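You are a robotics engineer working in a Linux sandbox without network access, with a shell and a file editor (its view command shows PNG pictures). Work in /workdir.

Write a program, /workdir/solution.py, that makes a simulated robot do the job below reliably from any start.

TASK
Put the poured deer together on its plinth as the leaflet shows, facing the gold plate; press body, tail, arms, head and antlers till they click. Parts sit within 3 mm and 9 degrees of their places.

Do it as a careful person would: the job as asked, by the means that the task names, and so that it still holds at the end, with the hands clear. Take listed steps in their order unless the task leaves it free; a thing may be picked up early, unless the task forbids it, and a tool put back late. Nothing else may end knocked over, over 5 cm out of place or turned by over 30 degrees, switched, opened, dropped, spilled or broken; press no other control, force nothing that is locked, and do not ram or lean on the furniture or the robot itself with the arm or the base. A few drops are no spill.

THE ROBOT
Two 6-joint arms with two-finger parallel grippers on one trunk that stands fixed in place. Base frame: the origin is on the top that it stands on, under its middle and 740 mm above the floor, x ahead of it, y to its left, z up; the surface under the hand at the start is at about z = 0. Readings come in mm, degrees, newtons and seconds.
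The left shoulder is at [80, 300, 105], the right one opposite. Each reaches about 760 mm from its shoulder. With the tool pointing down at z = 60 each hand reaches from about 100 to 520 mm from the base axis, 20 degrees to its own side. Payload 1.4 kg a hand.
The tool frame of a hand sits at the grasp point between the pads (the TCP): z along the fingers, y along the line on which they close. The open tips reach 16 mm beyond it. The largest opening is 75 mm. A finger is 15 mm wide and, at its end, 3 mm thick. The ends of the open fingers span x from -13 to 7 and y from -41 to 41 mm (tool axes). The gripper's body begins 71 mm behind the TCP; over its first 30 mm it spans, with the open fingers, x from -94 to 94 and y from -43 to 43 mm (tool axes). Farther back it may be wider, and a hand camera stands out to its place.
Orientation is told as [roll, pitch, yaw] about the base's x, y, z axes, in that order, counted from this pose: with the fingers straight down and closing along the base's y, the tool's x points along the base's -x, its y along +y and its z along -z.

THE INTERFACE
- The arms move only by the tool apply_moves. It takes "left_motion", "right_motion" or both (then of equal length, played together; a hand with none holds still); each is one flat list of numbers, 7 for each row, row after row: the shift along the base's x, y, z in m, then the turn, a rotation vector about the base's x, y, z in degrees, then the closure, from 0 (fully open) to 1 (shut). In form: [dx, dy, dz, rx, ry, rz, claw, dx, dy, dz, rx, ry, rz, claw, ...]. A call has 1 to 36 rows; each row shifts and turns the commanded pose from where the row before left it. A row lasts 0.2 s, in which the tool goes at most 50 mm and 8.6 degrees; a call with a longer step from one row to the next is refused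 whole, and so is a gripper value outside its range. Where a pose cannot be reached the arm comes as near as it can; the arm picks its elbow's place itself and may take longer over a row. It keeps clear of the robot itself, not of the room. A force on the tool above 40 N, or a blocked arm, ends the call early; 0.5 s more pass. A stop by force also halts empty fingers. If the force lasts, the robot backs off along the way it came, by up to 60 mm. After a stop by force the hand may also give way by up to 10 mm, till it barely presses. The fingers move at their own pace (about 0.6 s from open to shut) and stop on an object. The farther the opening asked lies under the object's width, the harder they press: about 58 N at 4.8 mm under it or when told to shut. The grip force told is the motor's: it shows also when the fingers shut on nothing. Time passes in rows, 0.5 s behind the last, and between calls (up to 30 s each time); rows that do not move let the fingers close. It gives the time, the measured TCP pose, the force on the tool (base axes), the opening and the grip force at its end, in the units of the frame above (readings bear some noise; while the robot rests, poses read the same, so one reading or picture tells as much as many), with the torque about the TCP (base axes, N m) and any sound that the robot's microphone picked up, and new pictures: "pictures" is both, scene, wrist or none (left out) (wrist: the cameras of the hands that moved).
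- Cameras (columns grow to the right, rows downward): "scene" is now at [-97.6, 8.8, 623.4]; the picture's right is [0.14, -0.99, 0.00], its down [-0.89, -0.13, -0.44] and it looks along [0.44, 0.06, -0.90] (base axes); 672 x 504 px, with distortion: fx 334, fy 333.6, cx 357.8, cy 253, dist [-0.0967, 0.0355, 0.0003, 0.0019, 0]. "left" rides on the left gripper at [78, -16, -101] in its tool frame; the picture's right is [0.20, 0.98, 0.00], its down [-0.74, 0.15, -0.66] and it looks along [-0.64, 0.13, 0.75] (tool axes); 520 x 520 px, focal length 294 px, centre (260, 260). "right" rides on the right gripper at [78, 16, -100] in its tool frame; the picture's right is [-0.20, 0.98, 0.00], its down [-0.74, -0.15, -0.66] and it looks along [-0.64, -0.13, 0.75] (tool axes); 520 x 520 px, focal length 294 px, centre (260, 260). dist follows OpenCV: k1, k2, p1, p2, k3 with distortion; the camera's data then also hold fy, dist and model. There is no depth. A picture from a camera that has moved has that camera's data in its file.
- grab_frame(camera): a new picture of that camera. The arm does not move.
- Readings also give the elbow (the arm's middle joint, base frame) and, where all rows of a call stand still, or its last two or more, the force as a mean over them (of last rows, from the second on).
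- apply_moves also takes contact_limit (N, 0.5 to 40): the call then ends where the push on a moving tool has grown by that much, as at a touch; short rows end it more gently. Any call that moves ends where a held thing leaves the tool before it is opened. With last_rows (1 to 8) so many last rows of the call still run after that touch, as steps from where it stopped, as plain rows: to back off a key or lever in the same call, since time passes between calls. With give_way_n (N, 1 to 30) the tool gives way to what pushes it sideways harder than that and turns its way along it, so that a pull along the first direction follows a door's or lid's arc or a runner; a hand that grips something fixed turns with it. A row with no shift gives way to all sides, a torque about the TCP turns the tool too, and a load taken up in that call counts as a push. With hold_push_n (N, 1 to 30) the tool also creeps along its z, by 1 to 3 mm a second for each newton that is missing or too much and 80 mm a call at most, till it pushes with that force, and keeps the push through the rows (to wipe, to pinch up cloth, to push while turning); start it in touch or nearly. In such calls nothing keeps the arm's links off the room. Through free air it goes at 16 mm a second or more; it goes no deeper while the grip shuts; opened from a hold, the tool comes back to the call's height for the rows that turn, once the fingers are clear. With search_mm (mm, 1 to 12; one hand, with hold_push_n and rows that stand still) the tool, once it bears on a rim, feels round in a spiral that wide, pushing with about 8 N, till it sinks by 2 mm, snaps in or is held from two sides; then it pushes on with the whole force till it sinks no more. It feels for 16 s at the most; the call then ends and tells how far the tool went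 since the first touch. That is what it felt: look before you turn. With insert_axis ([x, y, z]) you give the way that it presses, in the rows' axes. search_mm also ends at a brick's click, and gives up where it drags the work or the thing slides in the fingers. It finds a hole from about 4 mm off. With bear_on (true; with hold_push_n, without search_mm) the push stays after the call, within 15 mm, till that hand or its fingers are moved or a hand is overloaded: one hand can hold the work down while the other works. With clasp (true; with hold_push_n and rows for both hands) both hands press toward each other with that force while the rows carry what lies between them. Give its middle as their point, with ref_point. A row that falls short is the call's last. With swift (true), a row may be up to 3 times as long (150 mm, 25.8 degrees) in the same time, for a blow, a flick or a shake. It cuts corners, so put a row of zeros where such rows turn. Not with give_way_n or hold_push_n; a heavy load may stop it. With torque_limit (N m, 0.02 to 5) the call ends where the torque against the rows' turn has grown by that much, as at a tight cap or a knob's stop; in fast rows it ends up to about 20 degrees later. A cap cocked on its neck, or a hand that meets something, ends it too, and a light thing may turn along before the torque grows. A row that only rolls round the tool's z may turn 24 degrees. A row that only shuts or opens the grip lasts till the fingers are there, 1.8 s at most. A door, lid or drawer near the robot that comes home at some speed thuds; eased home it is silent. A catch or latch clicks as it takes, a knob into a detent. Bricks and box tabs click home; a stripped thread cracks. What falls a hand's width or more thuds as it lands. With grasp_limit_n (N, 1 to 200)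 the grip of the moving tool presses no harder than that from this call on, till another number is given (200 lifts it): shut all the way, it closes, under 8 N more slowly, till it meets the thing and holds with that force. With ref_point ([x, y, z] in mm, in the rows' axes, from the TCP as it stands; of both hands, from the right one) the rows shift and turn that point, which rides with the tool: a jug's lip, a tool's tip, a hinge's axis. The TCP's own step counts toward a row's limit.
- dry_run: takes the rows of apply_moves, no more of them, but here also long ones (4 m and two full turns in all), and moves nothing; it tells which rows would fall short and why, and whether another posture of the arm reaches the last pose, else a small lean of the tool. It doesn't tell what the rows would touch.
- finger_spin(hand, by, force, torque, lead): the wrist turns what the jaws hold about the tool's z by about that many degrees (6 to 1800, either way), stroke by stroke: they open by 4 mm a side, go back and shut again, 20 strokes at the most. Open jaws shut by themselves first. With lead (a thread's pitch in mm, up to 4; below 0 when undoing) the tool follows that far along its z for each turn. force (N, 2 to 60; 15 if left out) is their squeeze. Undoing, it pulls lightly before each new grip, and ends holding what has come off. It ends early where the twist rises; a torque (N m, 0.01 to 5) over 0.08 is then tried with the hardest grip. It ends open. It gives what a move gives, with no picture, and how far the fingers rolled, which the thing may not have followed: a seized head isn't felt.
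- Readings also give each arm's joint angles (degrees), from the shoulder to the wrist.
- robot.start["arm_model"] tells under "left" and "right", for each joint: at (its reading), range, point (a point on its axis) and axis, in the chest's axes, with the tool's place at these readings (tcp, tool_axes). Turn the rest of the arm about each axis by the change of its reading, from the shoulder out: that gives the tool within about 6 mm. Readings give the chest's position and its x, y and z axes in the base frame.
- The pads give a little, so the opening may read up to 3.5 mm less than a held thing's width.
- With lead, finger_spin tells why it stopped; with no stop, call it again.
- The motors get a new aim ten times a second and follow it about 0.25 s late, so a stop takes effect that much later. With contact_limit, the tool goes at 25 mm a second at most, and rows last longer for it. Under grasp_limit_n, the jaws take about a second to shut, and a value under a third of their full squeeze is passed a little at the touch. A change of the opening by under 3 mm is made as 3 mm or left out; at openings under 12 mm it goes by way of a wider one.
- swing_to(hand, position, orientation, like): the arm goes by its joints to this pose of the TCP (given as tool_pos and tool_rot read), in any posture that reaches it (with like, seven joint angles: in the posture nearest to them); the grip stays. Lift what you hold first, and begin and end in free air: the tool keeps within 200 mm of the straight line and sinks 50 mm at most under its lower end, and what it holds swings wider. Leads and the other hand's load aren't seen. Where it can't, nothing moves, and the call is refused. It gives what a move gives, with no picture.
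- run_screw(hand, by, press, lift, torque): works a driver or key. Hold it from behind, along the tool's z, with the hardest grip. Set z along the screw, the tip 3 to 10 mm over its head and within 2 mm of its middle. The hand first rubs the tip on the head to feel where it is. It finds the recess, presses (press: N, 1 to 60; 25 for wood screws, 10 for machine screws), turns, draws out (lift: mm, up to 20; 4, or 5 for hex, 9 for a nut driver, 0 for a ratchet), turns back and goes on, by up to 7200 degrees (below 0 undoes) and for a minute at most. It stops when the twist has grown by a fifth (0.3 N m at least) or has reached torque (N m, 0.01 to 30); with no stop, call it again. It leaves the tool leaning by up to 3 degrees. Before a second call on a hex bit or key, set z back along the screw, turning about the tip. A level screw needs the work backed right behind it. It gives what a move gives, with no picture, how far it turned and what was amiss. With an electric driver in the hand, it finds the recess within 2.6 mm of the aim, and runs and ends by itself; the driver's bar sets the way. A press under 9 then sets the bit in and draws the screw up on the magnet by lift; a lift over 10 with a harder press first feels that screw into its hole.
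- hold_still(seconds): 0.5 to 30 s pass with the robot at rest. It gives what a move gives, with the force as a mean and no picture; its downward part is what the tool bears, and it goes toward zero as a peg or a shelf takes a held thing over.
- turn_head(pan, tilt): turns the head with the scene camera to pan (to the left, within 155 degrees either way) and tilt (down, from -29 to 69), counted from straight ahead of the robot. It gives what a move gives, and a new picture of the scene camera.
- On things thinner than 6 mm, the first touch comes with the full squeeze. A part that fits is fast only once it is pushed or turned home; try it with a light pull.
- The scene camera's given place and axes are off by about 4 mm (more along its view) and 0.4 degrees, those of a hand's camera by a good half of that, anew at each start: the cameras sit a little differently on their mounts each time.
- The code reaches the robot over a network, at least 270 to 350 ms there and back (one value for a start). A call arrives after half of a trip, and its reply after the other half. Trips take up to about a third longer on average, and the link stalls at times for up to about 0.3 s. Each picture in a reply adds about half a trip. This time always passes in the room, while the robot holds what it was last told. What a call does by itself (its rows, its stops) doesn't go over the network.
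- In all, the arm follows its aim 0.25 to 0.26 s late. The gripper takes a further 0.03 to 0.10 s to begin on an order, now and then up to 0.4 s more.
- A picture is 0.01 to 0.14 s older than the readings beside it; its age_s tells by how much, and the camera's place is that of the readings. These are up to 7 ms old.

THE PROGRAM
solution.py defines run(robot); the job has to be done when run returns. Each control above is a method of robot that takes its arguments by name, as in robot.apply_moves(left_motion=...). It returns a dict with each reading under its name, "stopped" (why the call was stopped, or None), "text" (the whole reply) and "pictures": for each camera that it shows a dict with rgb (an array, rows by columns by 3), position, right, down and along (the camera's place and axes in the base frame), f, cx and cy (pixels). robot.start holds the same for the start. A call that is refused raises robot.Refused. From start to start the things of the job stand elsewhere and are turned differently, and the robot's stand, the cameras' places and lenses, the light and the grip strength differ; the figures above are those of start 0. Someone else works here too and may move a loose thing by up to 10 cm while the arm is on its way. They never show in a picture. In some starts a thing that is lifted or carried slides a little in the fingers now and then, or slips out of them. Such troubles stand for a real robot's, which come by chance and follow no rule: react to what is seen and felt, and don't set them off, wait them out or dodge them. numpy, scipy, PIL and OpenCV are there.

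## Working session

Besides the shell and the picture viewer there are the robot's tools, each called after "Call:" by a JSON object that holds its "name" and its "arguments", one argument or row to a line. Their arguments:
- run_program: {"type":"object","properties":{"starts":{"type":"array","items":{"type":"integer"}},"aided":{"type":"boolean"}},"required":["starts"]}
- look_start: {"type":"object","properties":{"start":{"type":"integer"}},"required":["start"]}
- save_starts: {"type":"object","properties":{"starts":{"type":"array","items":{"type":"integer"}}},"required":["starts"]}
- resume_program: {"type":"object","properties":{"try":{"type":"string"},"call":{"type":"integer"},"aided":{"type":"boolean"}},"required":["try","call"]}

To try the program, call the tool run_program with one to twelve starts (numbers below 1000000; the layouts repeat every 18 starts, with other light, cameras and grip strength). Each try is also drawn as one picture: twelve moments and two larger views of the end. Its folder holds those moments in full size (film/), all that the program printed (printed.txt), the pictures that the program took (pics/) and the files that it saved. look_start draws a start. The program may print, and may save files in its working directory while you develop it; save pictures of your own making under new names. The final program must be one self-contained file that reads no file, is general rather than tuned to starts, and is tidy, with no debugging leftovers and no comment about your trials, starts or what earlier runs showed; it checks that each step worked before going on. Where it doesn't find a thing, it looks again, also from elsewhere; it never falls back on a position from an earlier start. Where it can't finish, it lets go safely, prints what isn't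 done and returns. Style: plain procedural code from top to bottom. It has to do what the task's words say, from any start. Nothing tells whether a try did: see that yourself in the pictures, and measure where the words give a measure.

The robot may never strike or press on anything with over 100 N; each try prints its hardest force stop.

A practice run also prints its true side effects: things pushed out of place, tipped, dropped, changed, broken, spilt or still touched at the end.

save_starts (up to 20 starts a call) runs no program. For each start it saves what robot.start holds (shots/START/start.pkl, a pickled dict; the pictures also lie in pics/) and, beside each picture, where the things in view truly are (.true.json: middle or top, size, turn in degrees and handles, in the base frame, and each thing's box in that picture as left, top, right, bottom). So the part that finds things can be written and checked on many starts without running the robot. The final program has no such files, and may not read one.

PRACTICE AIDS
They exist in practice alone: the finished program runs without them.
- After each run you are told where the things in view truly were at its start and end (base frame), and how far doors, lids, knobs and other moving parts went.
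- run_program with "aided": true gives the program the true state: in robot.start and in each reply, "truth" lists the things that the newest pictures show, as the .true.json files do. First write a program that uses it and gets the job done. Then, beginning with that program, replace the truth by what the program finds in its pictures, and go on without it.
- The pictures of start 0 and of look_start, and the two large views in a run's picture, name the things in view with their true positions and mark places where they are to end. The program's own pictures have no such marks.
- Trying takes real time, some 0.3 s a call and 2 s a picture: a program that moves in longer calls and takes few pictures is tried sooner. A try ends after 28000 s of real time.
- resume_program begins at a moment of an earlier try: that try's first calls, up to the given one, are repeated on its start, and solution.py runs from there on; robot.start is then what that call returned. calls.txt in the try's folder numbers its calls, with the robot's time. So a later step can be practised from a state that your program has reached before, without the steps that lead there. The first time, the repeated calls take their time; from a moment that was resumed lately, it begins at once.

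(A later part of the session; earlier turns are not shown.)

```bash
cd /workdir && wc -l src/*.py && cat src/75_looking.py
```

```text
   119 src/10_geometry.py
   106 src/15_kinematics.py
   171 src/20_shapes.py
   199 src/30_vision.py
   255 src/40_belief.py
   146 src/50_room.py
   299 src/52_finding.py
    79 src/55_grasps.py
   360 src/60_plans.py
   215 src/70_moves.py
   458 src/75_looking.py
   299 src/80_handling.py
   151 src/90_job.py
  2857 total
# ---------------------------------------------------------------- looking

ON_TABLE = ("rack", "plinth", "body", "head", "first leg", "second leg", "collar", "orange arm", "green arm")
IN_RACK = ("gold antler", "blue antler", "tail")
SIGHT, SEEN_WELL, SEEN_CLEARLY, LEAST_MERIT = 330, 0.6, 0.9, 0.33
HELD_DOUBT = np.array([1, 0.4, 1, 2, 3, 2])
POST_DOUBT = np.array([0.5, 0.5, 0.3, 3, 3, 3])
SLID_DOUBT = np.array([4, 0.5, 4, 3, 7, 3])
MOVED_DOUBT = np.array([3, 3, 0, 0, 0, 3])
FALLEN_DOUBT = np.array([2.5, 2.5, 2.5, 6, 6, 6])
SWEEP = ((430, 120), (300, 380), (560, 380), (130, 130), (130, -130), (300, -380), (560, -380), (430, -120))

backdrop = {}


@cache
def view_candidates(aside):
    """Turns of a camera, each with a downward ray that passes above the fingers in its picture, and a distance factor."""
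    chance, count = np.random.default_rng(0), 60000
    R = Rotation.random(count, random_state=chance).as_matrix()
    spots = np.c_[chance.uniform((-0.55, -0.3), (0.55, 0), (count, 2)) * aside + (0, -0.33), np.ones(count)]
    rays = np.einsum("nij,nj->ni", R, spots / np.linalg.norm(spots, axis=1, keepdims=True))
    down = rays[:, 2] < -0.2
    return R[down], rays[down], chance.uniform(1, 1.8, down.sum())


def viewing_joints(hand, point, distance, dislike, subjects=(), partner_at=()):
    """Joint angles at which a hand's camera has a free view of the point, from a direction that is little disliked."""
    R, rays, far = view_candidates(len(partner_at) > 0)
    cameras = np.tile(np.eye(4), (len(rays), 1, 1))
    cameras[:, :3, :3], cameras[:, :3, 3] = R, point - rays * distance * far[:, None]
    tools = cameras @ inverse(hands[hand]["mount"])
    q = joints_at(hand, tools)
    room, partner = room_at(hand, q), other(hand)
    costs = dislike(rays) + 2.5 * far + np.abs(q - joints_now(hand)).max(1) / 200 - np.minimum(room, 20) / 40
    if not any(map(has_fallen, subjects)):
        costs += np.maximum(ABOVE_ALL - (tools @ FINGERTIPS)[:, 2], 0) / 25
    order = cheapest(np.where(room > 6, costs, np.inf), 2400)
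    for some in (order[i:i + 200] for i in range(0, len(order), 200)):
        some = some[free_gaps(hand, q[some], hands[hand]["width"]) > 14]
        if not len(some):
            continue
        balls = padded(arm_balls(hand, q[some], hands[hand]["width"]))
        sight = point - rays[some, None] * np.arange(24, 130, 5)[:, None]
        sight = np.concatenate([sight, np.full(sight.shape[:2] + (1,), 3.0)], -1)
        gaps = gaps_to_things(sight, poses_without(*subjects))
        gaps = np.minimum(gaps, gaps_to_arm(sight, partner, joints_now(partner)[None], hands[partner]["width"]))
        for angles in partner_at:
            for part, margin in ((balls[:, :ON_FINGERS], 26), (balls[:, ON_FINGERS:], 34)):
                gaps = np.minimum(gaps, gaps_to_arm(part, partner, angles[None], hands[partner]["width"] + 2 * FINGER_GAP) - margin)
        if (gaps > 0).any():
            return q[some[np.argmax(gaps > 0)]]
    return None


def from_above(elevation):
    return lambda rays: ((np.degrees(np.arcsin(-rays[:, 2])) - elevation) / 20) ** 2


def hand_views(robot, *cameras):
    """Pictures of the hands' cameras, taken at rest."""
    reply = play(robot, **{hand + "_motion": row(hand, REST) for hand in cameras}, pictures="wrist")
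    arms = {hand: {key: hands[hand][key] for key in ("read", "width")} for hand in HANDS}
    return {hand: {**make_view(reply["pictures"][hand]), "pose": pose_of((hand, "camera")), "hand": hand, "arms": arms} for hand in cameras}


def scene_view(robot):
    """A picture of the head's camera. It tells which pixels have changed, where the backdrop showed the bare table."""
    view = make_view(robot.grab_frame(camera="scene")["pictures"]["scene"])
    view["changed"] = 1
    if backdrop:
        change = np.abs(cv2.GaussianBlur(np.log((view["rgb"] + 0.1) / (backdrop["rgb"] + 0.1)), (0, 0), 1)).max(2)
        view["changed"] = np.maximum(cv2.dilate(np.clip(change / 0.04 - 1, 0, 1), np.ones((3, 3), np.uint8)), 1 - backdrop["open"])
    return view


def table_doubt(name, pose, spread):
    upright = pose[2, 2] > 0.99 and kind_of(name) not in PEGGED
    return (spread, spread, 0.05, 0.05, 0.05, 6) if upright else (spread, spread, 1.5, 5, 5, 8)


def note_sighting(name, pose, spread=10):
    """Put a thing where it was sighted. The rack does not turn round, and parts on the plinth may hide how that is turned."""
    if name == "rack" and name in things and pose[:3, 0] @ pose_of(name)[:3, 0] < 0:
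        pose = pose @ standing(0, 0, 0, 180)
    if name == "plinth" and len(stack_on(name)) > 1:
        pose = frame(pose[:3, 3], pose_of(name)[:3, :3])
    place_thing(name, None, pose, table_doubt(name, pose, spread))


def find_in(view, name, spread=10):
    """Put a thing on the table where the picture's colours best speak for it. Tells whether they do anywhere."""
    for merit, pose in sightings(view, name)[:1]:
        if merit > LEAST_MERIT:
            note_sighting(name, pose, spread)
            return True
    return False


def study(views, names=None):
    """Update the belief from hand pictures.

    Tells for each thing which of its outline points were met. A hidden thing has none, and a missing thing is left out.
    """
    eyes = [view["pose"][:3, 3] for view in views.values()]
    near = [name for name, pose in poses_without("leaflet").items() if np.linalg.norm(eyes - pose[:3, 3], axis=1).min() < SIGHT]
    names = names or near + [hand for hand in views if not held_by(hand)]
    showing = {name for hand, view in views.items() for name, line in seen_outlines(hand, view, names).items() if len(line["pixel"]) > 22}
    met, seen = take_in(views, names), {name: np.zeros(0) for name in names if name not in showing}
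    for (_, name), hits in met.items():
        seen[name] = np.r_[seen.get(name, []), hits]
    return seen


def study_rivals(views, name, earlier):
    """Study pictures with a thing as just sighted, and in the poses that it is easily mistaken in; keep what fits best."""
    before, poses, trials = copy_of_belief(), [pose_of(name)], []
    if name in ("body", "head"):
        poses.append(poses[0] @ standing(0, 0, 0, 180))
    if len(stack_on(name)) > 1:
        poses += [earlier, *(poses[0] @ standing(0, 0, 0, yaw) for yaw in (-20, 20))]
    for pose in poses:
        return_to(before)
        things[name]["pose"] = pose
        seen = study(views)
        trials.append((merit_of(seen, name), seen, copy_of_belief()))
    _, seen, after = max(trials, key=lambda trial: trial[0])
    return_to(after)
    return seen


def share_of(seen, name):
    return np.mean(seen[name]) if len(seen.get(name, ())) else 0


def merit_of(seen, name):
    """How many more points than have to be are met on the outlines of a thing and of what it bears."""
    return sum(np.sum(seen.get(thing, 0) - SEEN_WELL) for thing in stack_on(name))


def slid_pose(views, name, seen):
    """A pose between the pads that fits the pictures clearly better than the one that a held part is believed to have, or None."""
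    before, pad = copy_of_belief(), frame(PAD_SPOTS[0])
    best, to_beat, share = None, 1.12 * max(merit_of(seen, name), 0) + 2 * (name in seen), share_of(seen, name)
    for angle in (0,) if name == "tail" else (0, -16, 16, -32, 32, -48, 48):
        if share > SEEN_CLEARLY:
            break
        place_thing(name, things[name]["on"], pad @ frame(R=about(1, angle)) @ inverse(pad) @ things[name]["pose"], SLID_DOUBT)
        seen = study(views, [name])
        if merit_of(seen, name) > to_beat:
            best, to_beat, share = things[name]["pose"], merit_of(seen, name), share_of(seen, name)
        return_to(before)
    return best


def study_with_loads(views):
    """Study pictures, allowing for held parts that have slid in the fingers."""
    loads = [held_by(hand) for hand in views if held_by(hand)]
    for name in loads:
        add_doubt(name, 0.2 * HELD_DOUBT)
    before = copy_of_belief()
    seen = study(views)
    for name in loads:
        pose = slid_pose(views, name, seen)
        if pose is not None:
            return_to(before)
            place_thing(name, things[name]["on"], pose, SLID_DOUBT / 2)
            seen = study(views)
    return seen


def look(robot, *cameras):
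    """Take pictures with the hands' cameras and study them."""
    return study_with_loads(hand_views(robot, *cameras))


def expect(seen, *names):
    """Make sure that things are seen, or are hidden while what carries them is not missing."""
    for name in filter(None, names):
        if name not in seen:
            raise Trouble(f"the {name} is not where it should be")
        if not len(seen[name]) and things[name]["on"] in things:
            expect(seen, things[name]["on"])


def nearer_hand(point):
    return "left" if point[1] > 0 else "right"


def view_of(robot, point, distance, dislike, subjects=()):
    """A picture of the point from a free hand's camera, or None where neither gets a free view."""
    for hand in (nearer_hand(point), other(nearer_hand(point))):
        if held_by(hand):
            continue
        if not held_by(other(hand)):
            park(robot, other(hand))
        q = viewing_joints(hand, point, distance, dislike, subjects)
        if q is not None and route(hand, q) is not None:
            travel(robot, hand, q)
            return hand_views(robot, hand)[hand]
    return None


def close_views(robot, name, elevations):
    """Pictures of where a thing is believed to be at the time, each from another side and from about its elevation."""
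    rays = []
    for elevation in elevations:
        def dislike(options):
            return from_above(elevation)(options) + sum(4 * np.maximum(options @ ray - 0.6, 0) for ray in rays)

        point = middle_of(name, pose_of(name))
        view = view_of(robot, point, {"rack": 270, "plinth": 200}.get(name, 165), dislike, stack_on(bottom_of(name)))
        if view is None:
            return
        rays.append(unit(point - view["pose"][:3, 3]))
        yield view


def confirm(robot, name):
    """Tells whether a thing is about where it is believed to be."""
    for view in close_views(robot, name, (35, 35)):
        add_doubt(bottom_of(name), MOVED_DOUBT)
        if merit_of(study({view["hand"]: view}), name) > 0:
            return True
    return False


def inspect_on_table(robot, name):
    """Look closely at where a thing is believed to be, until two views agree on how it lies. Tells whether they do."""
    for count, view in enumerate(close_views(robot, name, (55,) * 4)):
        before = pose_of(name)
        if not find_in(view, name):
            if count > 0:
                break
        elif merit_of(study_rivals({view["hand"]: view}, name, before), name) > 0 and lie_alike(name, before, pose_of(name)):
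            return True
    return False


def inspect_in_rack(robot, name):
    """Look from several sides until one post, and one way round in it, clearly fits a part best. Tells whether one does."""
    posts = free_posts(name)
    totals = np.zeros(len(posts))
    for count, view in enumerate(close_views(robot, name, (50, 45, 35, 55))):
        views = {view["hand"]: view}
        study(views, [thing for thing in stack_on("rack") if thing != name] + [view["hand"]])
        before = copy_of_belief()
        for number, post in enumerate(posts):
            place_thing(name, "rack", post, POST_DOUBT)
            totals[number] += max(share_of(study(views, [name]), name) - 0.5, 0)
            return_to(before)
        if totals.max() > 0:
            place_thing(name, "rack", posts[totals.argmax()], POST_DOUBT)
            study(views, [name])
        if count > 0 and totals.max() > 0.55 and totals.max() - np.sort(totals)[-2] > 0.3:
            return True
    return False


def inspect(robot, name):
    return inspect_in_rack(robot, name) if things[name]["on"] == "rack" else inspect_on_table(robot, name)


def study_again(before, views, name, pose):
    """Return to an earlier belief, put a part at pose, and study pictures taken since.

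    Gives the share of the part's outline that is met in each, and the part's pose before each camera.
    """
    return_to(before)
    place_thing(name, None, pose, FALLEN_DOUBT)
    shares, poses = [], []
    for view in views:
        for hand in HANDS:
            hands[hand].update(view["arms"][hand])
        shares.append(share_of(study({view["hand"]: view}), name) or 0.35)
        poses.append(inverse(pose_of((view["hand"], "camera"))) @ pose_of(name))
    return np.array(shares), poses


def sockets_for(name):
    """Pairs of a carrier and a pose on it in which a part could stick: its own place, and the rack's free posts."""
    own = [(PLACES[name][0], raised(PLACES[name][1], CATCH.get(kind_of(name), 0)))] if name in PLACES else []
    return own + [("rack", post) for post in (free_posts(name) if kind_of(name) in PEGGED else ())]


def settle_on_pose(before, views, name):
    """Put a fallen part as it fits the pictures best. Gives how well it fits, and its lead over other ways of lying."""
    guesses, trials = sightings_in_space(views, name, middle_of(name, pose_of(name))), []
    middle = middle_of(name, guesses[0][1])
    guesses += [(1.12, pose_of(on) @ pose) for on, pose in sockets_for(name) if np.linalg.norm(middle_of(name, pose_of(on) @ pose) - middle) < 12]
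    for merit, pose in guesses:
        shares, poses = study_again(before, views, name, pose)
        buried = max(-apply(pose_of(name), SHAPES[name]["corners"])[:, 2].min() - 3, 0)
        trials.append((merit + shares.mean() - buried / 30, pose_of(name), shares, poses, copy_of_belief()))
    score, pose, shares, poses, after = max(trials, key=lambda trial: trial[0])
    return_to(after)
    lead = score - max([0] + [trial[0] for trial in trials if not lie_alike(name, pose, trial[1])])
    if name == "collar":
        vote = sum(map(bore_vote, views, poses))
        things[name]["pose"], lead = pose @ (COLLAR_OVER if vote > 0 else np.eye(4)), min(lead, abs(vote) / 8)
    return np.sort(shares)[1:].mean(), lead


def inspect_fallen(robot, name, clue):
    """Look from several sides at where a part may have fallen, until one pose alone fits the pictures. Tells whether one does.

    The clue is the picture that suggests the place, if there is one.
    """
    before, views, fit, middle = copy_of_belief(), [], 0, middle_of(name, pose_of(name))
    points = resting_points(name, middle)
    score = -np.linalg.norm(points - middle, axis=1) / 500
    if clue:
        score += colour_shares({**clue, "evidence": evidence_for(clue, name)}, name, points, 10)

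    def move_to_likeliest():
        near = (score > score.max() - 0.1) & (np.linalg.norm(points - points[score.argmax()], axis=1) < 25)
        things[name]["pose"][:3, 3] += points[near].mean(0) - middle_of(name, pose_of(name))

    move_to_likeliest()
    for view in close_views(robot, name, (55, 45, 30, 50, 25, 40, 25, 50)):
        view["evidence"] = evidence_for(view, name)
        view["shares"] = colour_shares(view, name, points, 2)
        views.append(view)
        score += view["shares"]
        if not fit:
            move_to_likeliest()
        showing = [view for view in views if view["shares"][score.argmax()] > 0.3]
        if len(views) > 2 * len(showing) + 1:
            return False
        if len(showing) > 2 and showing[-1] is view:
            fit, lead = settle_on_pose(before, showing, name)
            if fit < 0.45 or fit > 0.9 - 0.05 * len(showing) and (lead > 0.08 or len(showing) > 5):
                break
    if fit > 0.62:
        lodge(name)
    return fit > 0.62


def lodge(name):
    """Note it if a part has fallen into its place or into a post of the rack; else note how it lies."""
    pose = pose_of(name)
    for on, socket in sockets_for(name):
        if np.linalg.norm(difference(pose, pose_of(on) @ socket) * (1, 1, 1, 0.3, 0.3, 0.3)) < 6 if on == "rack" else sits_in_place(name):
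            place_thing(name, on, inverse(pose_of(on)) @ pose, HELD_DOUBT)
            things[name]["fallen"] = False
            return
    if apply(pose, SHAPES[name]["corners"])[:, 2].min() < 3:
        things[name]["lay"] = pose[2, :3]


def clues(robot, name):
    """Poses on the table near which a loose thing may be, the likeliest first, each with the picture that suggests it."""
    last = pose_of(name) if has_fallen(name) else None
    park(robot, *[hand for hand in HANDS if not held_by(hand)])
    view = scene_view(robot)
    yield from [(pose, view) for merit, pose in sightings(view, name)[:3] if merit > (0 if has_fallen(name) else LEAST_MERIT / 3)]
    if has_fallen(name):
        yield last, None
    elif name in PLACES and backdrop or name in IN_RACK:
        return
    for x, y in SWEEP:
        view = view_of(robot, np.array([x, y, 0.0]), 280, from_above(65), [name])
        yield from [(pose, view) for merit, pose in (sightings(view, name)[:2] if view else ()) if merit > LEAST_MERIT]


def seek(robot, name):
    """Find a loose thing: where it was last seen, then with the head's camera, then with the hands' all over the table."""
    last, tried = deepcopy(things.get(name, {})), []
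    if name in things and not has_fallen(name):
        if inspect(robot, name):
            return
        if things[name]["on"] == "rack" and not confirm(robot, "rack"):
            seek(robot, "rack")
            if inspect(robot, name):
                return
    for pose, view in clues(robot, name):
        if all(np.linalg.norm(pose[:3, 3] - earlier) > 30 for earlier in tried):
            tried.append(pose[:3, 3].copy())
            note_sighting(name, pose)
            if inspect_fallen(robot, name, view) if has_fallen(name) else inspect(robot, name):
                return
    place_thing(name, last.get("on"), last.get("pose", standing(*SWEEP[0])), FALLEN_DOUBT)
    if name not in PLACES or has_fallen(name):
        raise Trouble(f"the {name} is nowhere to be seen")
    mark_fallen(name)
    seek(robot, name)


def seek_with_load(robot, name):
    seek(robot, name)
    for part in [part for part in things if name == "rack" == things[part]["on"]]:
        seek(robot, part)


def seems_moved(view, name):
    """Tells whether a picture shows the bare table where a thing should be, or the thing clearly better a little way off."""
    evidence, pose = evidence_for(view, name), pose_of(name)
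    gain, area, _ = colour_fit(view, evidence, name, pose, 7)
    near = [seen for merit, seen in (sightings(view, name) if gain < 0.25 * area else ())
            if merit > LEAST_MERIT and 20 < np.linalg.norm((seen - pose)[:3, 3]) < 130]
    return -np.inf < gain < max([0] + [colour_fit(view, evidence, name, seen, 1)[0] for seen in near]) - 0.15 * area


def check_table(robot, lost=None):
    """Find anew the loose things, but for a lost one, that the head's camera does not see in their places."""
    view = scene_view(robot)
    for name in [name for name in ON_TABLE if things[name]["on"] is None and name != lost and seems_moved(view, name)]:
        find_in(view, name)
        seek_with_load(robot, name)


def link_arms(robot):
    """Let both hands' cameras see one thing at the same time, which tells how the arms stand to each other."""
    for name in ("plinth", "head", "body"):
        seek(robot, name)
        for hand in HANDS:
            def dislike(rays):
                return from_above(45)(rays) + 3 * SIDE[hand] * rays[:, 1]

            q = viewing_joints(hand, middle_of(name, pose_of(name)), 220, dislike, [name])
            if q is not None and route(hand, q) is not None:
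                travel(robot, hand, q)
        views, before = hand_views(robot, *HANDS), copy_of_belief()
        if find_in(views["left"], name, 15) and len(take_in(views, [name])) == 2:
            return
        return_to(before)


def survey(robot):
    """Find all the things, first from afar and then from close by."""
    start_belief(robot.start)
    backdrop.clear()
    take_in({hand: make_view(robot.start["pictures"][hand]) for hand in HANDS}, HANDS)
    view = make_view(robot.start["pictures"]["scene"])
    for parked in (False, True):
        place_thing("leaflet", None, sighting_of_leaflet(view)[1], np.zeros(6))
        for name in ON_TABLE:
            find_in(view, name)
        for name in IN_RACK if "rack" in things else ():
            place_thing(name, "rack", likeliest_post(view, name), POST_DOUBT)
        if not parked:
            park(robot, *HANDS)
            things.clear()
            view = scene_view(robot)
    link_arms(robot)
    for name in sorted(ON_TABLE, key=lambda name: pose_of(name)[1, 3] if name in things else np.inf):
        seek(robot, name)
    park(robot, *HANDS)
    view = scene_view(robot)
    for name in IN_RACK:
        things.pop(name, None)
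    for name in IN_RACK:
        place_thing(name, "rack", likeliest_post(view, name), POST_DOUBT)
    for name in IN_RACK:
        seek(robot, name)
    park(robot, *HANDS)
    view = scene_view(robot)
    backdrop.update(rgb=view["rgb"], open=cv2.erode(open_pixels(view, pieces_without("leaflet")), np.ones((9, 9), np.uint8)))
```

```bash
cd /workdir && cat dev/t36.py && cat dev/mk.sh && cat dev/ed.py && ls runs | tail -30
```

```text
exec(open('/workdir/dev/sim.py').read().split("if __name__")[0])
s=int(sys.argv[1]); setup(s); st=pickle.load(open(f'/workdir/shots/{s}/start.pkl','rb'))
V={c:make_view(p) for c,p in st['pictures'].items()}
if len(sys.argv)>2: SWEEP=eval(sys.argv[2])
xs,ys=np.arange(680,-30,-30),np.arange(630,-631,-20); grid=np.array(list(product(xs,ys,[12])),float)
def shown(v,far=9999):
    p=apply(inverse(v['pose']),grid); ok=(p[:,2]>60)&(np.linalg.norm(p,axis=1)<far)
    return ok&(map_coordinates(open_pixels(v,pieces_without()),project(v,np.where(ok[:,None],p,(0,0,1)))[:,::-1].T,order=1)>0.9)
def at(h,q): hands[h]['read']=reading_at(h,q)
for h in HANDS: at(h,PARKED)
S0=shown(V['scene']); S=S0.copy(); H=np.zeros(len(grid),int)
for x,y in SWEEP:
    p=np.array([x,y,0.]); h=nearer_hand(p); at(other(h),PARKED); q=viewing_joints(h,p,int(sys.argv[3]),from_above(int(sys.argv[4])),[])
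    if q is None: print('none',x,y); continue
    at(h,q); H+=shown({**V[h],'pose':pose_of((h,'camera'))},480); S|=shown(V['scene'])
c=np.where(H>0,np.where(S0,'.',','),np.where(S0,'s',np.where(S,'S','#'))).reshape(len(xs),-1)
for x,r in zip(xs,c): print('%4d '%x+''.join(r))
#!/bin/bash
cd /workdir; cat src/*.py dev/debug.py dev/$1.py > solution.py; python -m py_compile solution.py && wc -l solution.py
def sub(p,a,b):
    p='/workdir/'+p; s=open(p).read(); assert a in s,(p,a); open(p,'w').write(s.replace(a,b))
def between(p,a,b,new):
    p='/workdir/'+p; s=open(p).read(); i=s.index(a); j=s.index(b,i) if b else len(s); open(p,'w').write(s[:i]+new+s[j:])
034_start148
034_start154
035_start0
035_start1
035_start2
035_start3
036_start181
036_start182
036_start183
036_start184
036_start187
036_start188
036_start189
036_start190
036_start191
036_start193
036_start197
036_start200
037_start201
037_start202
037_start203
037_start204
037_start208
037_start210
037_start212
037_start213
037_start214
037_start216
037_start218
037_start220
```

```bash
cd /workdir && cat src/90_job.py src/80_handling.py
```

```text
# ---------------------------------------------------------------- the job

MOST_STEPS, MOST_TROUBLES = 70, 26


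def is_home(name):
    if things[name]["on"] != PLACES[name][0]:
        return False
    aside, high, angle = misfit(name)
    return has_clicked(name) if kind_of(name) in CATCH else aside < 2 and high < 2 and angle < 5


def awaits_press(name):
    return things[name]["on"] == PLACES[name][0] and kind_of(name) in CATCH and sits_in_place(name)


def free_hands(robot):
    """Take both hands out of whatever they are close to."""
    for hand in HANDS:
        drive(robot, hand, [REST] * 3)
    for hand in HANDS:
        name = held_by(hand)
        if name in PLACES and (has_clicked(name) or sits_in_place(name)):
            host, place = PLACES[name]
            place_thing(name, host, place if has_clicked(name) else inverse(pose_of(host)) @ pose_of(name), LET_GO_DOUBT)
            let_go(robot, hand, things[name]["width"])
        elif not name and gaps_to_things(padded(balls_now(hand)[None]), poses_without())[0] < 4:
            back_away(robot, hand)
    for hand in filter(held_by, HANDS):
        q = joints_at(hand, np.array([raised(pose_of(hand), height) for height in range(0, 64, 4)]))
        clear = (free_gaps(hand, q, hands[hand]["width"]) > 6) | (room_at(hand, q) < 2)
        if not clear[0]:
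            glide(robot, hand, raised(pose_of(hand), 4 * np.argmax(np.r_[clear, True])), 4)


def recover(robot, name):
    """After a step has gone wrong: free the hands, and make sure of where the part and its place are."""
    free_hands(robot)
    if has_clicked(name):
        place_thing(name, *PLACES[name], SEATED_DOUBT)
        return
    park(robot, *HANDS)
    for hand in HANDS:
        if not held_by(hand):
            set_opening(robot, hand, OPENING)
    check_table(robot, name if has_fallen(name) else None)
    for thing in dict.fromkeys(("plinth", bottom_of(name))):
        if thing in ("plinth", "rack") and things[thing]["on"] is None and not confirm(robot, thing):
            seek_with_load(robot, thing)
    if things[name]["on"] in HANDS:
        add_doubt(name, HELD_DOUBT)
        if name in look(robot, things[name]["on"]):
            return
        lay_down(robot, things[name]["on"])
    fell_from = things[name].pop("fell_from", None)
    if fell_from is not None and name in PLACES and misfit(name, fell_from)[0] < 5:
        place_thing(name, PLACES[name][0], raised(PLACES[name][1], CATCH.get(kind_of(name), 0)), LET_GO_DOUBT)
    elif fell_from is not None:
        place_thing(name, None, fell_from, FALLEN_DOUBT)
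    if things[name]["on"] is None and has_fallen(name) or not confirm(robot, name):
        things[name]["fallen"] = has_fallen(name) or things[name]["on"] is not None or "lay" in things[name]
        seek(robot, name)


def carry_on(robot, name, plan):
    """Do the first stretch of a plan."""
    holder = things[name]["on"]
    if plan is None and holder in HANDS:
        lay_down(robot, holder)
        seek(robot, name)
    elif plan is None:
        raise Trouble(f"there is no way to take hold of the {name}")
    elif "shift" in plan:
        shove(robot, name, plan)
        raise Trouble(f"the {name} had to be pushed to where it can be taken hold of")
    elif "to" not in plan:
        press_home(robot, name, plan)
    elif holder not in HANDS:
        pick(robot, name, plan)
    elif plan["to"] in HANDS:
        hand_over(robot, name, plan)
    else:
        put(robot, name, plan)


def bring(robot, name):
    """Bring a part home, step by step, planning anew from what is seen after each."""
    shunned, troubles, in_a_row = [], 0, 0
    if kind_of(name) in CATCH:
        things[name]["clicks before"] = belief["clicks"]
    for step in range(MOST_STEPS):
        plan = None
        try:
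            if in_a_row:
                recover(robot, name)
            elif step == 0:
                check_table(robot)
            if is_home(name):
                place_thing(name, PLACES[name][0], PLACES[name][1] if kind_of(name) != "collar" else things[name]["pose"], SEATED_DOUBT)
                return
            plan = plan_press(name, shunned) if awaits_press(name) else plan_carry(name, shunned)
            if things[name]["on"] is None and (plan is None or in_a_row % 4 == 3):
                plan = plan_shove(name, shunned) or plan
            carry_on(robot, name, plan)
            in_a_row = 0
        except Trouble as trouble:
            print(f"{name}: {trouble}")
            shunned, troubles, in_a_row = shunned + [plan] * (plan is not None), troubles + (1 if plan else 3), in_a_row + 1
            if troubles >= MOST_TROUBLES:
                break
    raise Trouble(f"the {name} could not be brought home")


def shift_plinth(robot):
    """Move the plinth a little where the arms could hardly build on it as it stands."""
    plan = plan_plinth()
    if plan is None:
        return
    try:
        pick(robot, "plinth", plan)
        put(robot, "plinth", plan)
    except Trouble as trouble:
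        print(f"plinth: {trouble}")
        recover(robot, "plinth")
        if things["plinth"]["on"] in HANDS:
            put(robot, "plinth", plan)


def withdraw(robot):
    """Put down what the hands still hold and take them out of the way."""
    try:
        free_hands(robot)
        for hand in filter(held_by, HANDS):
            lay_down(robot, hand)
        park(robot, *HANDS)
    except Trouble as trouble:
        print(f"The hands could not be cleared: {trouble}.")


def run(robot):
    left = list(PLACES)
    try:
        survey(robot)
        shift_plinth(robot)
        while left:
            bring(robot, left[0])
            left.pop(0)
    except Trouble as trouble:
        print(f"Stopping: {trouble}.")
    withdraw(robot)
    print(f"Not done: {', '.join(left)}." if left else "The deer is put together.")
# ---------------------------------------------------------------- handling parts

GRIP_N, FULL_GRIP, TOUCH_N, WIGGLE_N, MOST_N = 40, 200, 5, 6, 35
PUSHES = (12, 17, 22, 27, 31, 35, 39, 43)
TWISTS = (0, 3, 6, 2, -2, -6, -2, 3, 0)
SEATED_DOUBT = (0.25, 0.25, 0.25, 0.7, 0.7, 1.5)
LET_GO_DOUBT = (1, 1, 1.5, 3, 3, 3)
FEELERS = ((0, 0), (0, 0), (1.2, 0), (-1.2, 0), (0, 1.2), (0, -1.2))


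def line_up(robot, hand, name, grasp, cameras):
    """Correct the pose of the open fingers round a part."""
    look(robot, *cameras)
    settle(robot, hand, pose_of(name) @ grasp, 0.7)
    if np.linalg.norm(difference(pose_of(name) @ grasp, pose_of(hand))[:3]) > 3:
        raise Trouble(f"the {hand} hand does not get round the {name}")


def reach_for(robot, hand, name, grasp, width, cameras):
    """Bring the open fingers round a part, steering by pictures."""
    open_in_the_clear(robot, hand, width + 2 * FINGER_GAP)
    add_doubt(bottom_of(name), HELD_DOUBT / 2 if things[name]["on"] in HANDS else MOVED_DOUBT)
    for back in (BACK_OFF + 45, BACK_OFF):
        q = joints_at(hand, backed(pose_of(name) @ grasp, back))
        if back == BACK_OFF or room_at(hand, q) > 3 and free_gaps(hand, q[None], hands[hand]["width"])[0] > 8:
            travel(robot, hand, q)
            expect(look(robot, *cameras), name)
    settle(robot, hand, backed(pose_of(name) @ grasp, BACK_OFF), 1.2)
    glide(robot, hand, pose_of(name) @ grasp, 7)
    line_up(robot, hand, name, grasp, cameras)


def grip(robot, hand, name, grasp, width):
    """Shut the fingers on a part. Tells whether they feel the width that it has there; else they open again."""
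    pose = inverse(pose_of(hand)) @ pose_of(name)
    hands[hand]["closure"] = 1.0
    drive(robot, hand, [REST], grasp_limit_n=GRIP_N)
    if not max(width - 5.5, 2) < hands[hand]["width"] < width + 1.7:
        set_opening(robot, hand, max(width, hands[hand]["width"]) + 2 * FINGER_GAP)
        return False
    place_thing(name, hand, frame((0, -(pose @ grasp)[1, 3], 0)) @ pose, HELD_DOUBT)
    things[name].update(width=width, fallen=False)
    return True


def take_hold(robot, hand, name, grasp, width, cameras):
    """Reach for a part and grip it, a second time where the hand has crept off as the fingers shut."""
    reach_for(robot, hand, name, grasp, width, cameras)
    aimed = pose_of(hand)
    if grip(robot, hand, name, grasp, width):
        return
    if np.linalg.norm(difference(aimed, pose_of(hand))[:3]) > 1.5:
        add_doubt(bottom_of(name), MOVED_DOUBT / 2)
        line_up(robot, hand, name, grasp, cameras)
        if grip(robot, hand, name, grasp, width):
            return
    raise Trouble(f"the fingers missed the {name}")


def let_go(robot, hand, width):
    set_opening(robot, hand, width + 2 * FINGER_GAP)
    back_away(robot, hand)


def pick(robot, name, plan):
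    hand, lift, stood = plan["hand"], lift_for(name), (things[name]["on"], things[name]["pose"])
    park(robot, other(hand))
    take_hold(robot, hand, name, plan["grasp"], plan["width"], [hand])
    start = pose_of(hand)
    glide(robot, hand, raised(start, lift + 2), 5)
    seen = look(robot, hand)
    if stood[0] == "rack" and "rack" not in seen:
        lower(robot, hand, lambda height: raised(start, height + 5))
        place_thing(name, *stood, LET_GO_DOUBT)
        let_go(robot, hand, plan["width"])
        raise Trouble(f"the rack came up with the {name}")
    expect(seen, name)


def hand_over(robot, name, plan):
    giver, taker = plan["hand"], plan["to"]
    park(robot, taker)
    travel(robot, giver, joints_at(giver, plan["pose"] @ plan["grasp"]))
    take_hold(robot, taker, name, plan["hold"], plan["span"], HANDS)
    let_go(robot, giver, plan["width"])
    expect(look(robot, *HANDS), name)


def hidden_shares(hand, name, rays):
    """For each of the rays, the share of a held part that other things or its hand hide from that side."""
    points = apply(pose_of(name), skin(name)[::len(skin(name)) // 40])
    sight = points[None, :, None] - rays[:, None, None] * np.arange(3, 90, 3)[:, None]
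    sight = np.concatenate([sight, np.zeros(sight.shape[:3] + (1,))], -1).reshape(-1, sight.shape[2], 4)
    gaps = np.minimum(gaps_to_things(sight, poses_without(name), 2), gaps_to_arm(sight, hand, joints_now(hand)[None], hands[hand]["width"]))
    return (gaps < 0).reshape(len(rays), -1).mean(1)


def post_watcher(robot, hand, name, on, poses):
    """Bring the other hand's camera to watch a part from the side while the hand goes through the poses. Gives the cameras."""
    point, own = pose_of(name)[:3, 3] - 4 * UP, pose_of((hand, "camera"))[:3, 3]
    sides = np.array([about(2, azimuth) @ about(1, dip)[:, 0] for azimuth in range(0, 360, 12) for dip in (14, 26, 40, 55)])
    hidden = hidden_shares(hand, name, sides)

    def dislike(rays):
        shunned = 2 * (rays @ unit(point - own)) ** 2 + 1.5 * (rays @ poses[0][:3, 1]) ** 2
        return from_above(22)(rays) + shunned + 5 * hidden[np.argmax(rays @ sides.T, 1)]

    q = viewing_joints(other(hand), point, 150, dislike, [name, on], [joints_at(hand, T) for T in poses])
    if q is None or route(other(hand), q) is None:
        return [hand]
    travel(robot, other(hand), q)
    return list(HANDS)


def lower(robot, hand, goal):
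    """Lower the hand through the poses goal(height) until it meets resistance. Gives the height that is left."""
    level = (pose_of(hand) - goal(0))[2, 3]
    while True:
        target = level - 12 if level > 17 else -6
        reply = drive(robot, hand, steps_along(hand, straight_line(hand, goal(target), 1.5)), contact_limit=TOUCH_N)
        before, level = level, (pose_of(hand) - goal(0))[2, 3]
        if reply["stopped"]:
            return level
        if target < 0 or level > before - 6:
            drive(robot, hand, [np.r_[0, 0, max(level - target - 2, 0), 0, 0, 0]])
            return level


def pressing_pose(hand, T, point, force, give=1):
    """The pose to ask for so that the tool, read at T, presses straight down at its point; with give 0, the pose then read.

    The joints are springs: to press with a force, each is told to go on by as much as that force bends it.
    """
    q = joints_for(hand, T)
    torques = push_torques(hand, q, point)
    return tool_at(hand, q + force * (give * torques / JOINT_SPRINGS + np.r_[0, arm_error(hand)[SAG] * torques[1:5], 0]))


def lean_on(robot, hand, point, before, after, rows, **options):
    """Go from one state, a pose and a downward force, toward another.

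    Gives the reply, the state that was reached, and how far the point then lies from where that state has it.
    """
    way = difference(after[0], before[0])
    states = [(nudged(before[0], share * way), before[1] + share * (after[1] - before[1])) for share in np.linspace(0, 1, rows + 1)]
    reply = drive(robot, hand, steps_through([pressing_pose(hand, T, point, force) for T, force in states]), **options)
    state = states[rows_played(reply, rows)]
    return reply, state, apply(hands[hand]["read"], point) - apply(pressing_pose(hand, state[0], point, state[1], 0), point)


def wiggle(robot, hand, name):
    """Twist a part that sticks at the mouth of its hole to and fro under a light push, until it sinks."""
    start, point = hands[hand]["read"], things[name]["pose"][:3, 3]
    axis, state = frame(apply(start, point)), (start, 0)
    for twist in TWISTS:
        twisted = axis @ standing(0, 0, 0, twist) @ inverse(axis) @ start
        if twist and joint_room(joints_for(hand, twisted)) < 3:
            continue
        reply, state, drift = lean_on(robot, hand, point, state, (twisted, WIGGLE_N), 3)
        if reply["stopped"]:
            return
        if drift[2] < -2:
            break
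    lean_on(robot, hand, point, state, (raised(state[0], min(drift[2], 0)), 0), 3)


def insert(robot, hand, name, goal, level, deep_enough, cameras):
    """Line a held part up over its place by pictures and lower it in; where it sticks, try again a little aside."""
    for feeler in FEELERS:
        aside = frame(pose_of(name)[:3, :2] @ feeler * (1, 1, 0))
        for _ in range(3):
            settle(robot, hand, aside @ goal(level + 3), 0.6)
            expect(look(robot, *cameras), name)
            if np.linalg.norm(difference(aside @ goal(level + 3), pose_of(hand))[:2]) < 1:
                break
        level = lower(robot, hand, lambda height: aside @ goal(height))
        if level > min(deep_enough, 5):
            wiggle(robot, hand, name)
            bottom = raised(pose_of(hand), (goal(0) - pose_of(hand))[2, 3])
            level = lower(robot, hand, lambda height: raised(bottom, height))
        if level < deep_enough:
            return
        add_doubt(name, HELD_DOUBT / 2)
        add_doubt("plinth", MOVED_DOUBT / 2)
    raise Trouble(f"the {name} does not go in")


def press(robot, hand, name):
    """Press a held part straight down in its place, harder and harder, until it clicks."""
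    park(robot, other(hand))
    start, point = hands[hand]["read"], things[name]["pose"][:3, 3]
    state, sunk = (start, 0), 0
    for force in np.unique(np.minimum(PUSHES, hardest_push(hand, joints_for(hand, start), point))):
        reply, state, drift = lean_on(robot, hand, point, state, (raised(start, -sunk), force), 5, grasp_limit_n=FULL_GRIP)
        if reply["stopped"]:
            return
        sunk = np.clip(sunk - drift[2], 0, CATCH[kind_of(name)] + 3)
        if has_clicked(name) or state[1] < force or np.hypot(*drift[:2]) > 6 or np.linalg.norm(reply[hand + "_force"]) > MOST_N:
            break
    lean_on(robot, hand, point, state, (raised(start, -sunk), 2), 10)


def has_clicked(name):
    return belief["clicks"] > things[name].get("clicks before", np.inf)


def leave(robot, hand, name, on, cameras):
    """Let go of a part that has been set down, and see how it stands."""
    width = things[name]["width"]
    add_doubt(name, HELD_DOUBT)
    if on:
        add_doubt(bottom_of(on), MOVED_DOUBT / 2)
    if has_clicked(name):
        place_thing(name, *PLACES[name], SEATED_DOUBT)
    look(robot, *cameras)
    if not has_clicked(name):
        place_thing(name, on, inverse(pose_of(on)) @ pose_of(name), LET_GO_DOUBT)
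    let_go(robot, hand, width)
    add_doubt(bottom_of(name), MOVED_DOUBT / 2)
    seen = look(robot, *cameras)
    if not has_clicked(name):
        expect(seen, name)


def put(robot, name, plan):
    """Set a held part down on the table, in the rack or in its place."""
    hand, on, pose = plan["hand"], plan["to"], plan["pose"]
    mouth = MOUTH[kind_of(name)] if on else 0
    catch = CATCH.get(kind_of(name), 0) if on and on == PLACES[name][0] else 0
    seat = PLACES[name][1] if catch else pose

    def goal(height):
        return raised(pose_of(on) @ seat, height) @ inverse(things[name]["pose"])

    park(robot, other(hand))
    add_doubt(name, HELD_DOUBT / 2)
    if on:
        add_doubt(bottom_of(on), MOVED_DOUBT)
    for height in (mouth + 45, mouth + 7):
        q = joints_at(hand, goal(height))
        if height == mouth + 7 or room_at(hand, q) > 3 and free_gaps(hand, q[None], hands[hand]["width"])[0] > 12:
            travel(robot, hand, q)
            expect(look(robot, hand), name, on)
    lowest = arm_balls(hand, joints_at(hand, goal(catch))[None], hands[hand]["width"])
    if gaps_to_things(lowest, poses_without(name))[0] < -1:
        raise Trouble(f"the {name} has slid too far in the fingers")
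    cameras = [hand]
    if on:
        cameras = post_watcher(robot, hand, name, on, [*map(goal, np.linspace(mouth + 7, 0, 3)), backed(goal(0), BACK_OFF)])
    insert(robot, hand, name, goal, mouth, catch + 2.2 if on else 5, cameras)
    if catch and np.allclose(pose, seat) and not has_clicked(name):
        press(robot, hand, name)
        cameras = [hand]
        if not has_clicked(name) and not (name in look(robot, hand) and sits_in_place(name)):
            raise Trouble(f"the {name} does not go in")
    leave(robot, hand, name, on, cameras)
    if on is None and pose[2, 2] > 0.99:
        place_thing(name, None, standing(*pose_of(name)[:2, 3], 0, heading(pose_of(name)[:3, 0])), table_doubt(name, pose, 2))


def press_home(robot, name, plan):
    """Take a new hold of a part that stands in its place, and press it."""
    hand, host = plan["hand"], things[name]["on"]
    park(robot, other(hand))
    take_hold(robot, hand, name, plan["grasp"], plan["width"], [hand])
    press(robot, hand, name)
    leave(robot, hand, name, host, [hand])
    if not has_clicked(name):
        raise Trouble(f"the {name} does not click")


def shove(robot, name, plan):
    """Push a part over the table with the fingertips."""
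    hand = plan["hand"]
    park(robot, other(hand))
    reach_for(robot, hand, name, plan["grasp"], SHOVING_WIDTH, [hand])
    start = pose_of(hand)
    drive(robot, hand, steps_along(hand, straight_line(hand, frame(plan["shift"]) @ start, 4)), contact_limit=2 * TOUCH_N)
    place_thing(name, None, frame((pose_of(hand) - start)[:3, 3] * (1, 1, 0)) @ pose_of(name), FALLEN_DOUBT)
    things[name]["fallen"] = True
    back_away(robot, hand)


def lay_down(robot, hand):
    """Set what a hand holds down on a clear spot, whichever way up it hangs."""
    name = held_by(hand)
    corners, width = apply(things[name]["pose"], SHAPES[name]["corners"]), things[name]["width"]
    park(robot, other(hand))
    for tilt, spot in product((0, 25, 50), free_spots(name)):
        T = frame((*spot, 0), tool_axes(heading(spot - arm_base(hand)[:2]), tilt))
        T = raised(T, -min(apply(T, corners)[:, 2].min(), apply(T, (0, 0, 16))[2]))
        q = joints_at(hand, np.array([raised(T, LIFT), raised(T, -6), backed(T, BACK_OFF)]))
        if room_at(hand, q).min() > 4 and free_gaps(hand, q[:1], width + 2 * FINGER_GAP)[0] > 8:
            travel(robot, hand, q[0])
            lower(robot, hand, lambda height: raised(T, height))
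            mark_fallen(name)
            let_go(robot, hand, width)
            return
    raise Trouble(f"there is no room to put the {name} down")
```

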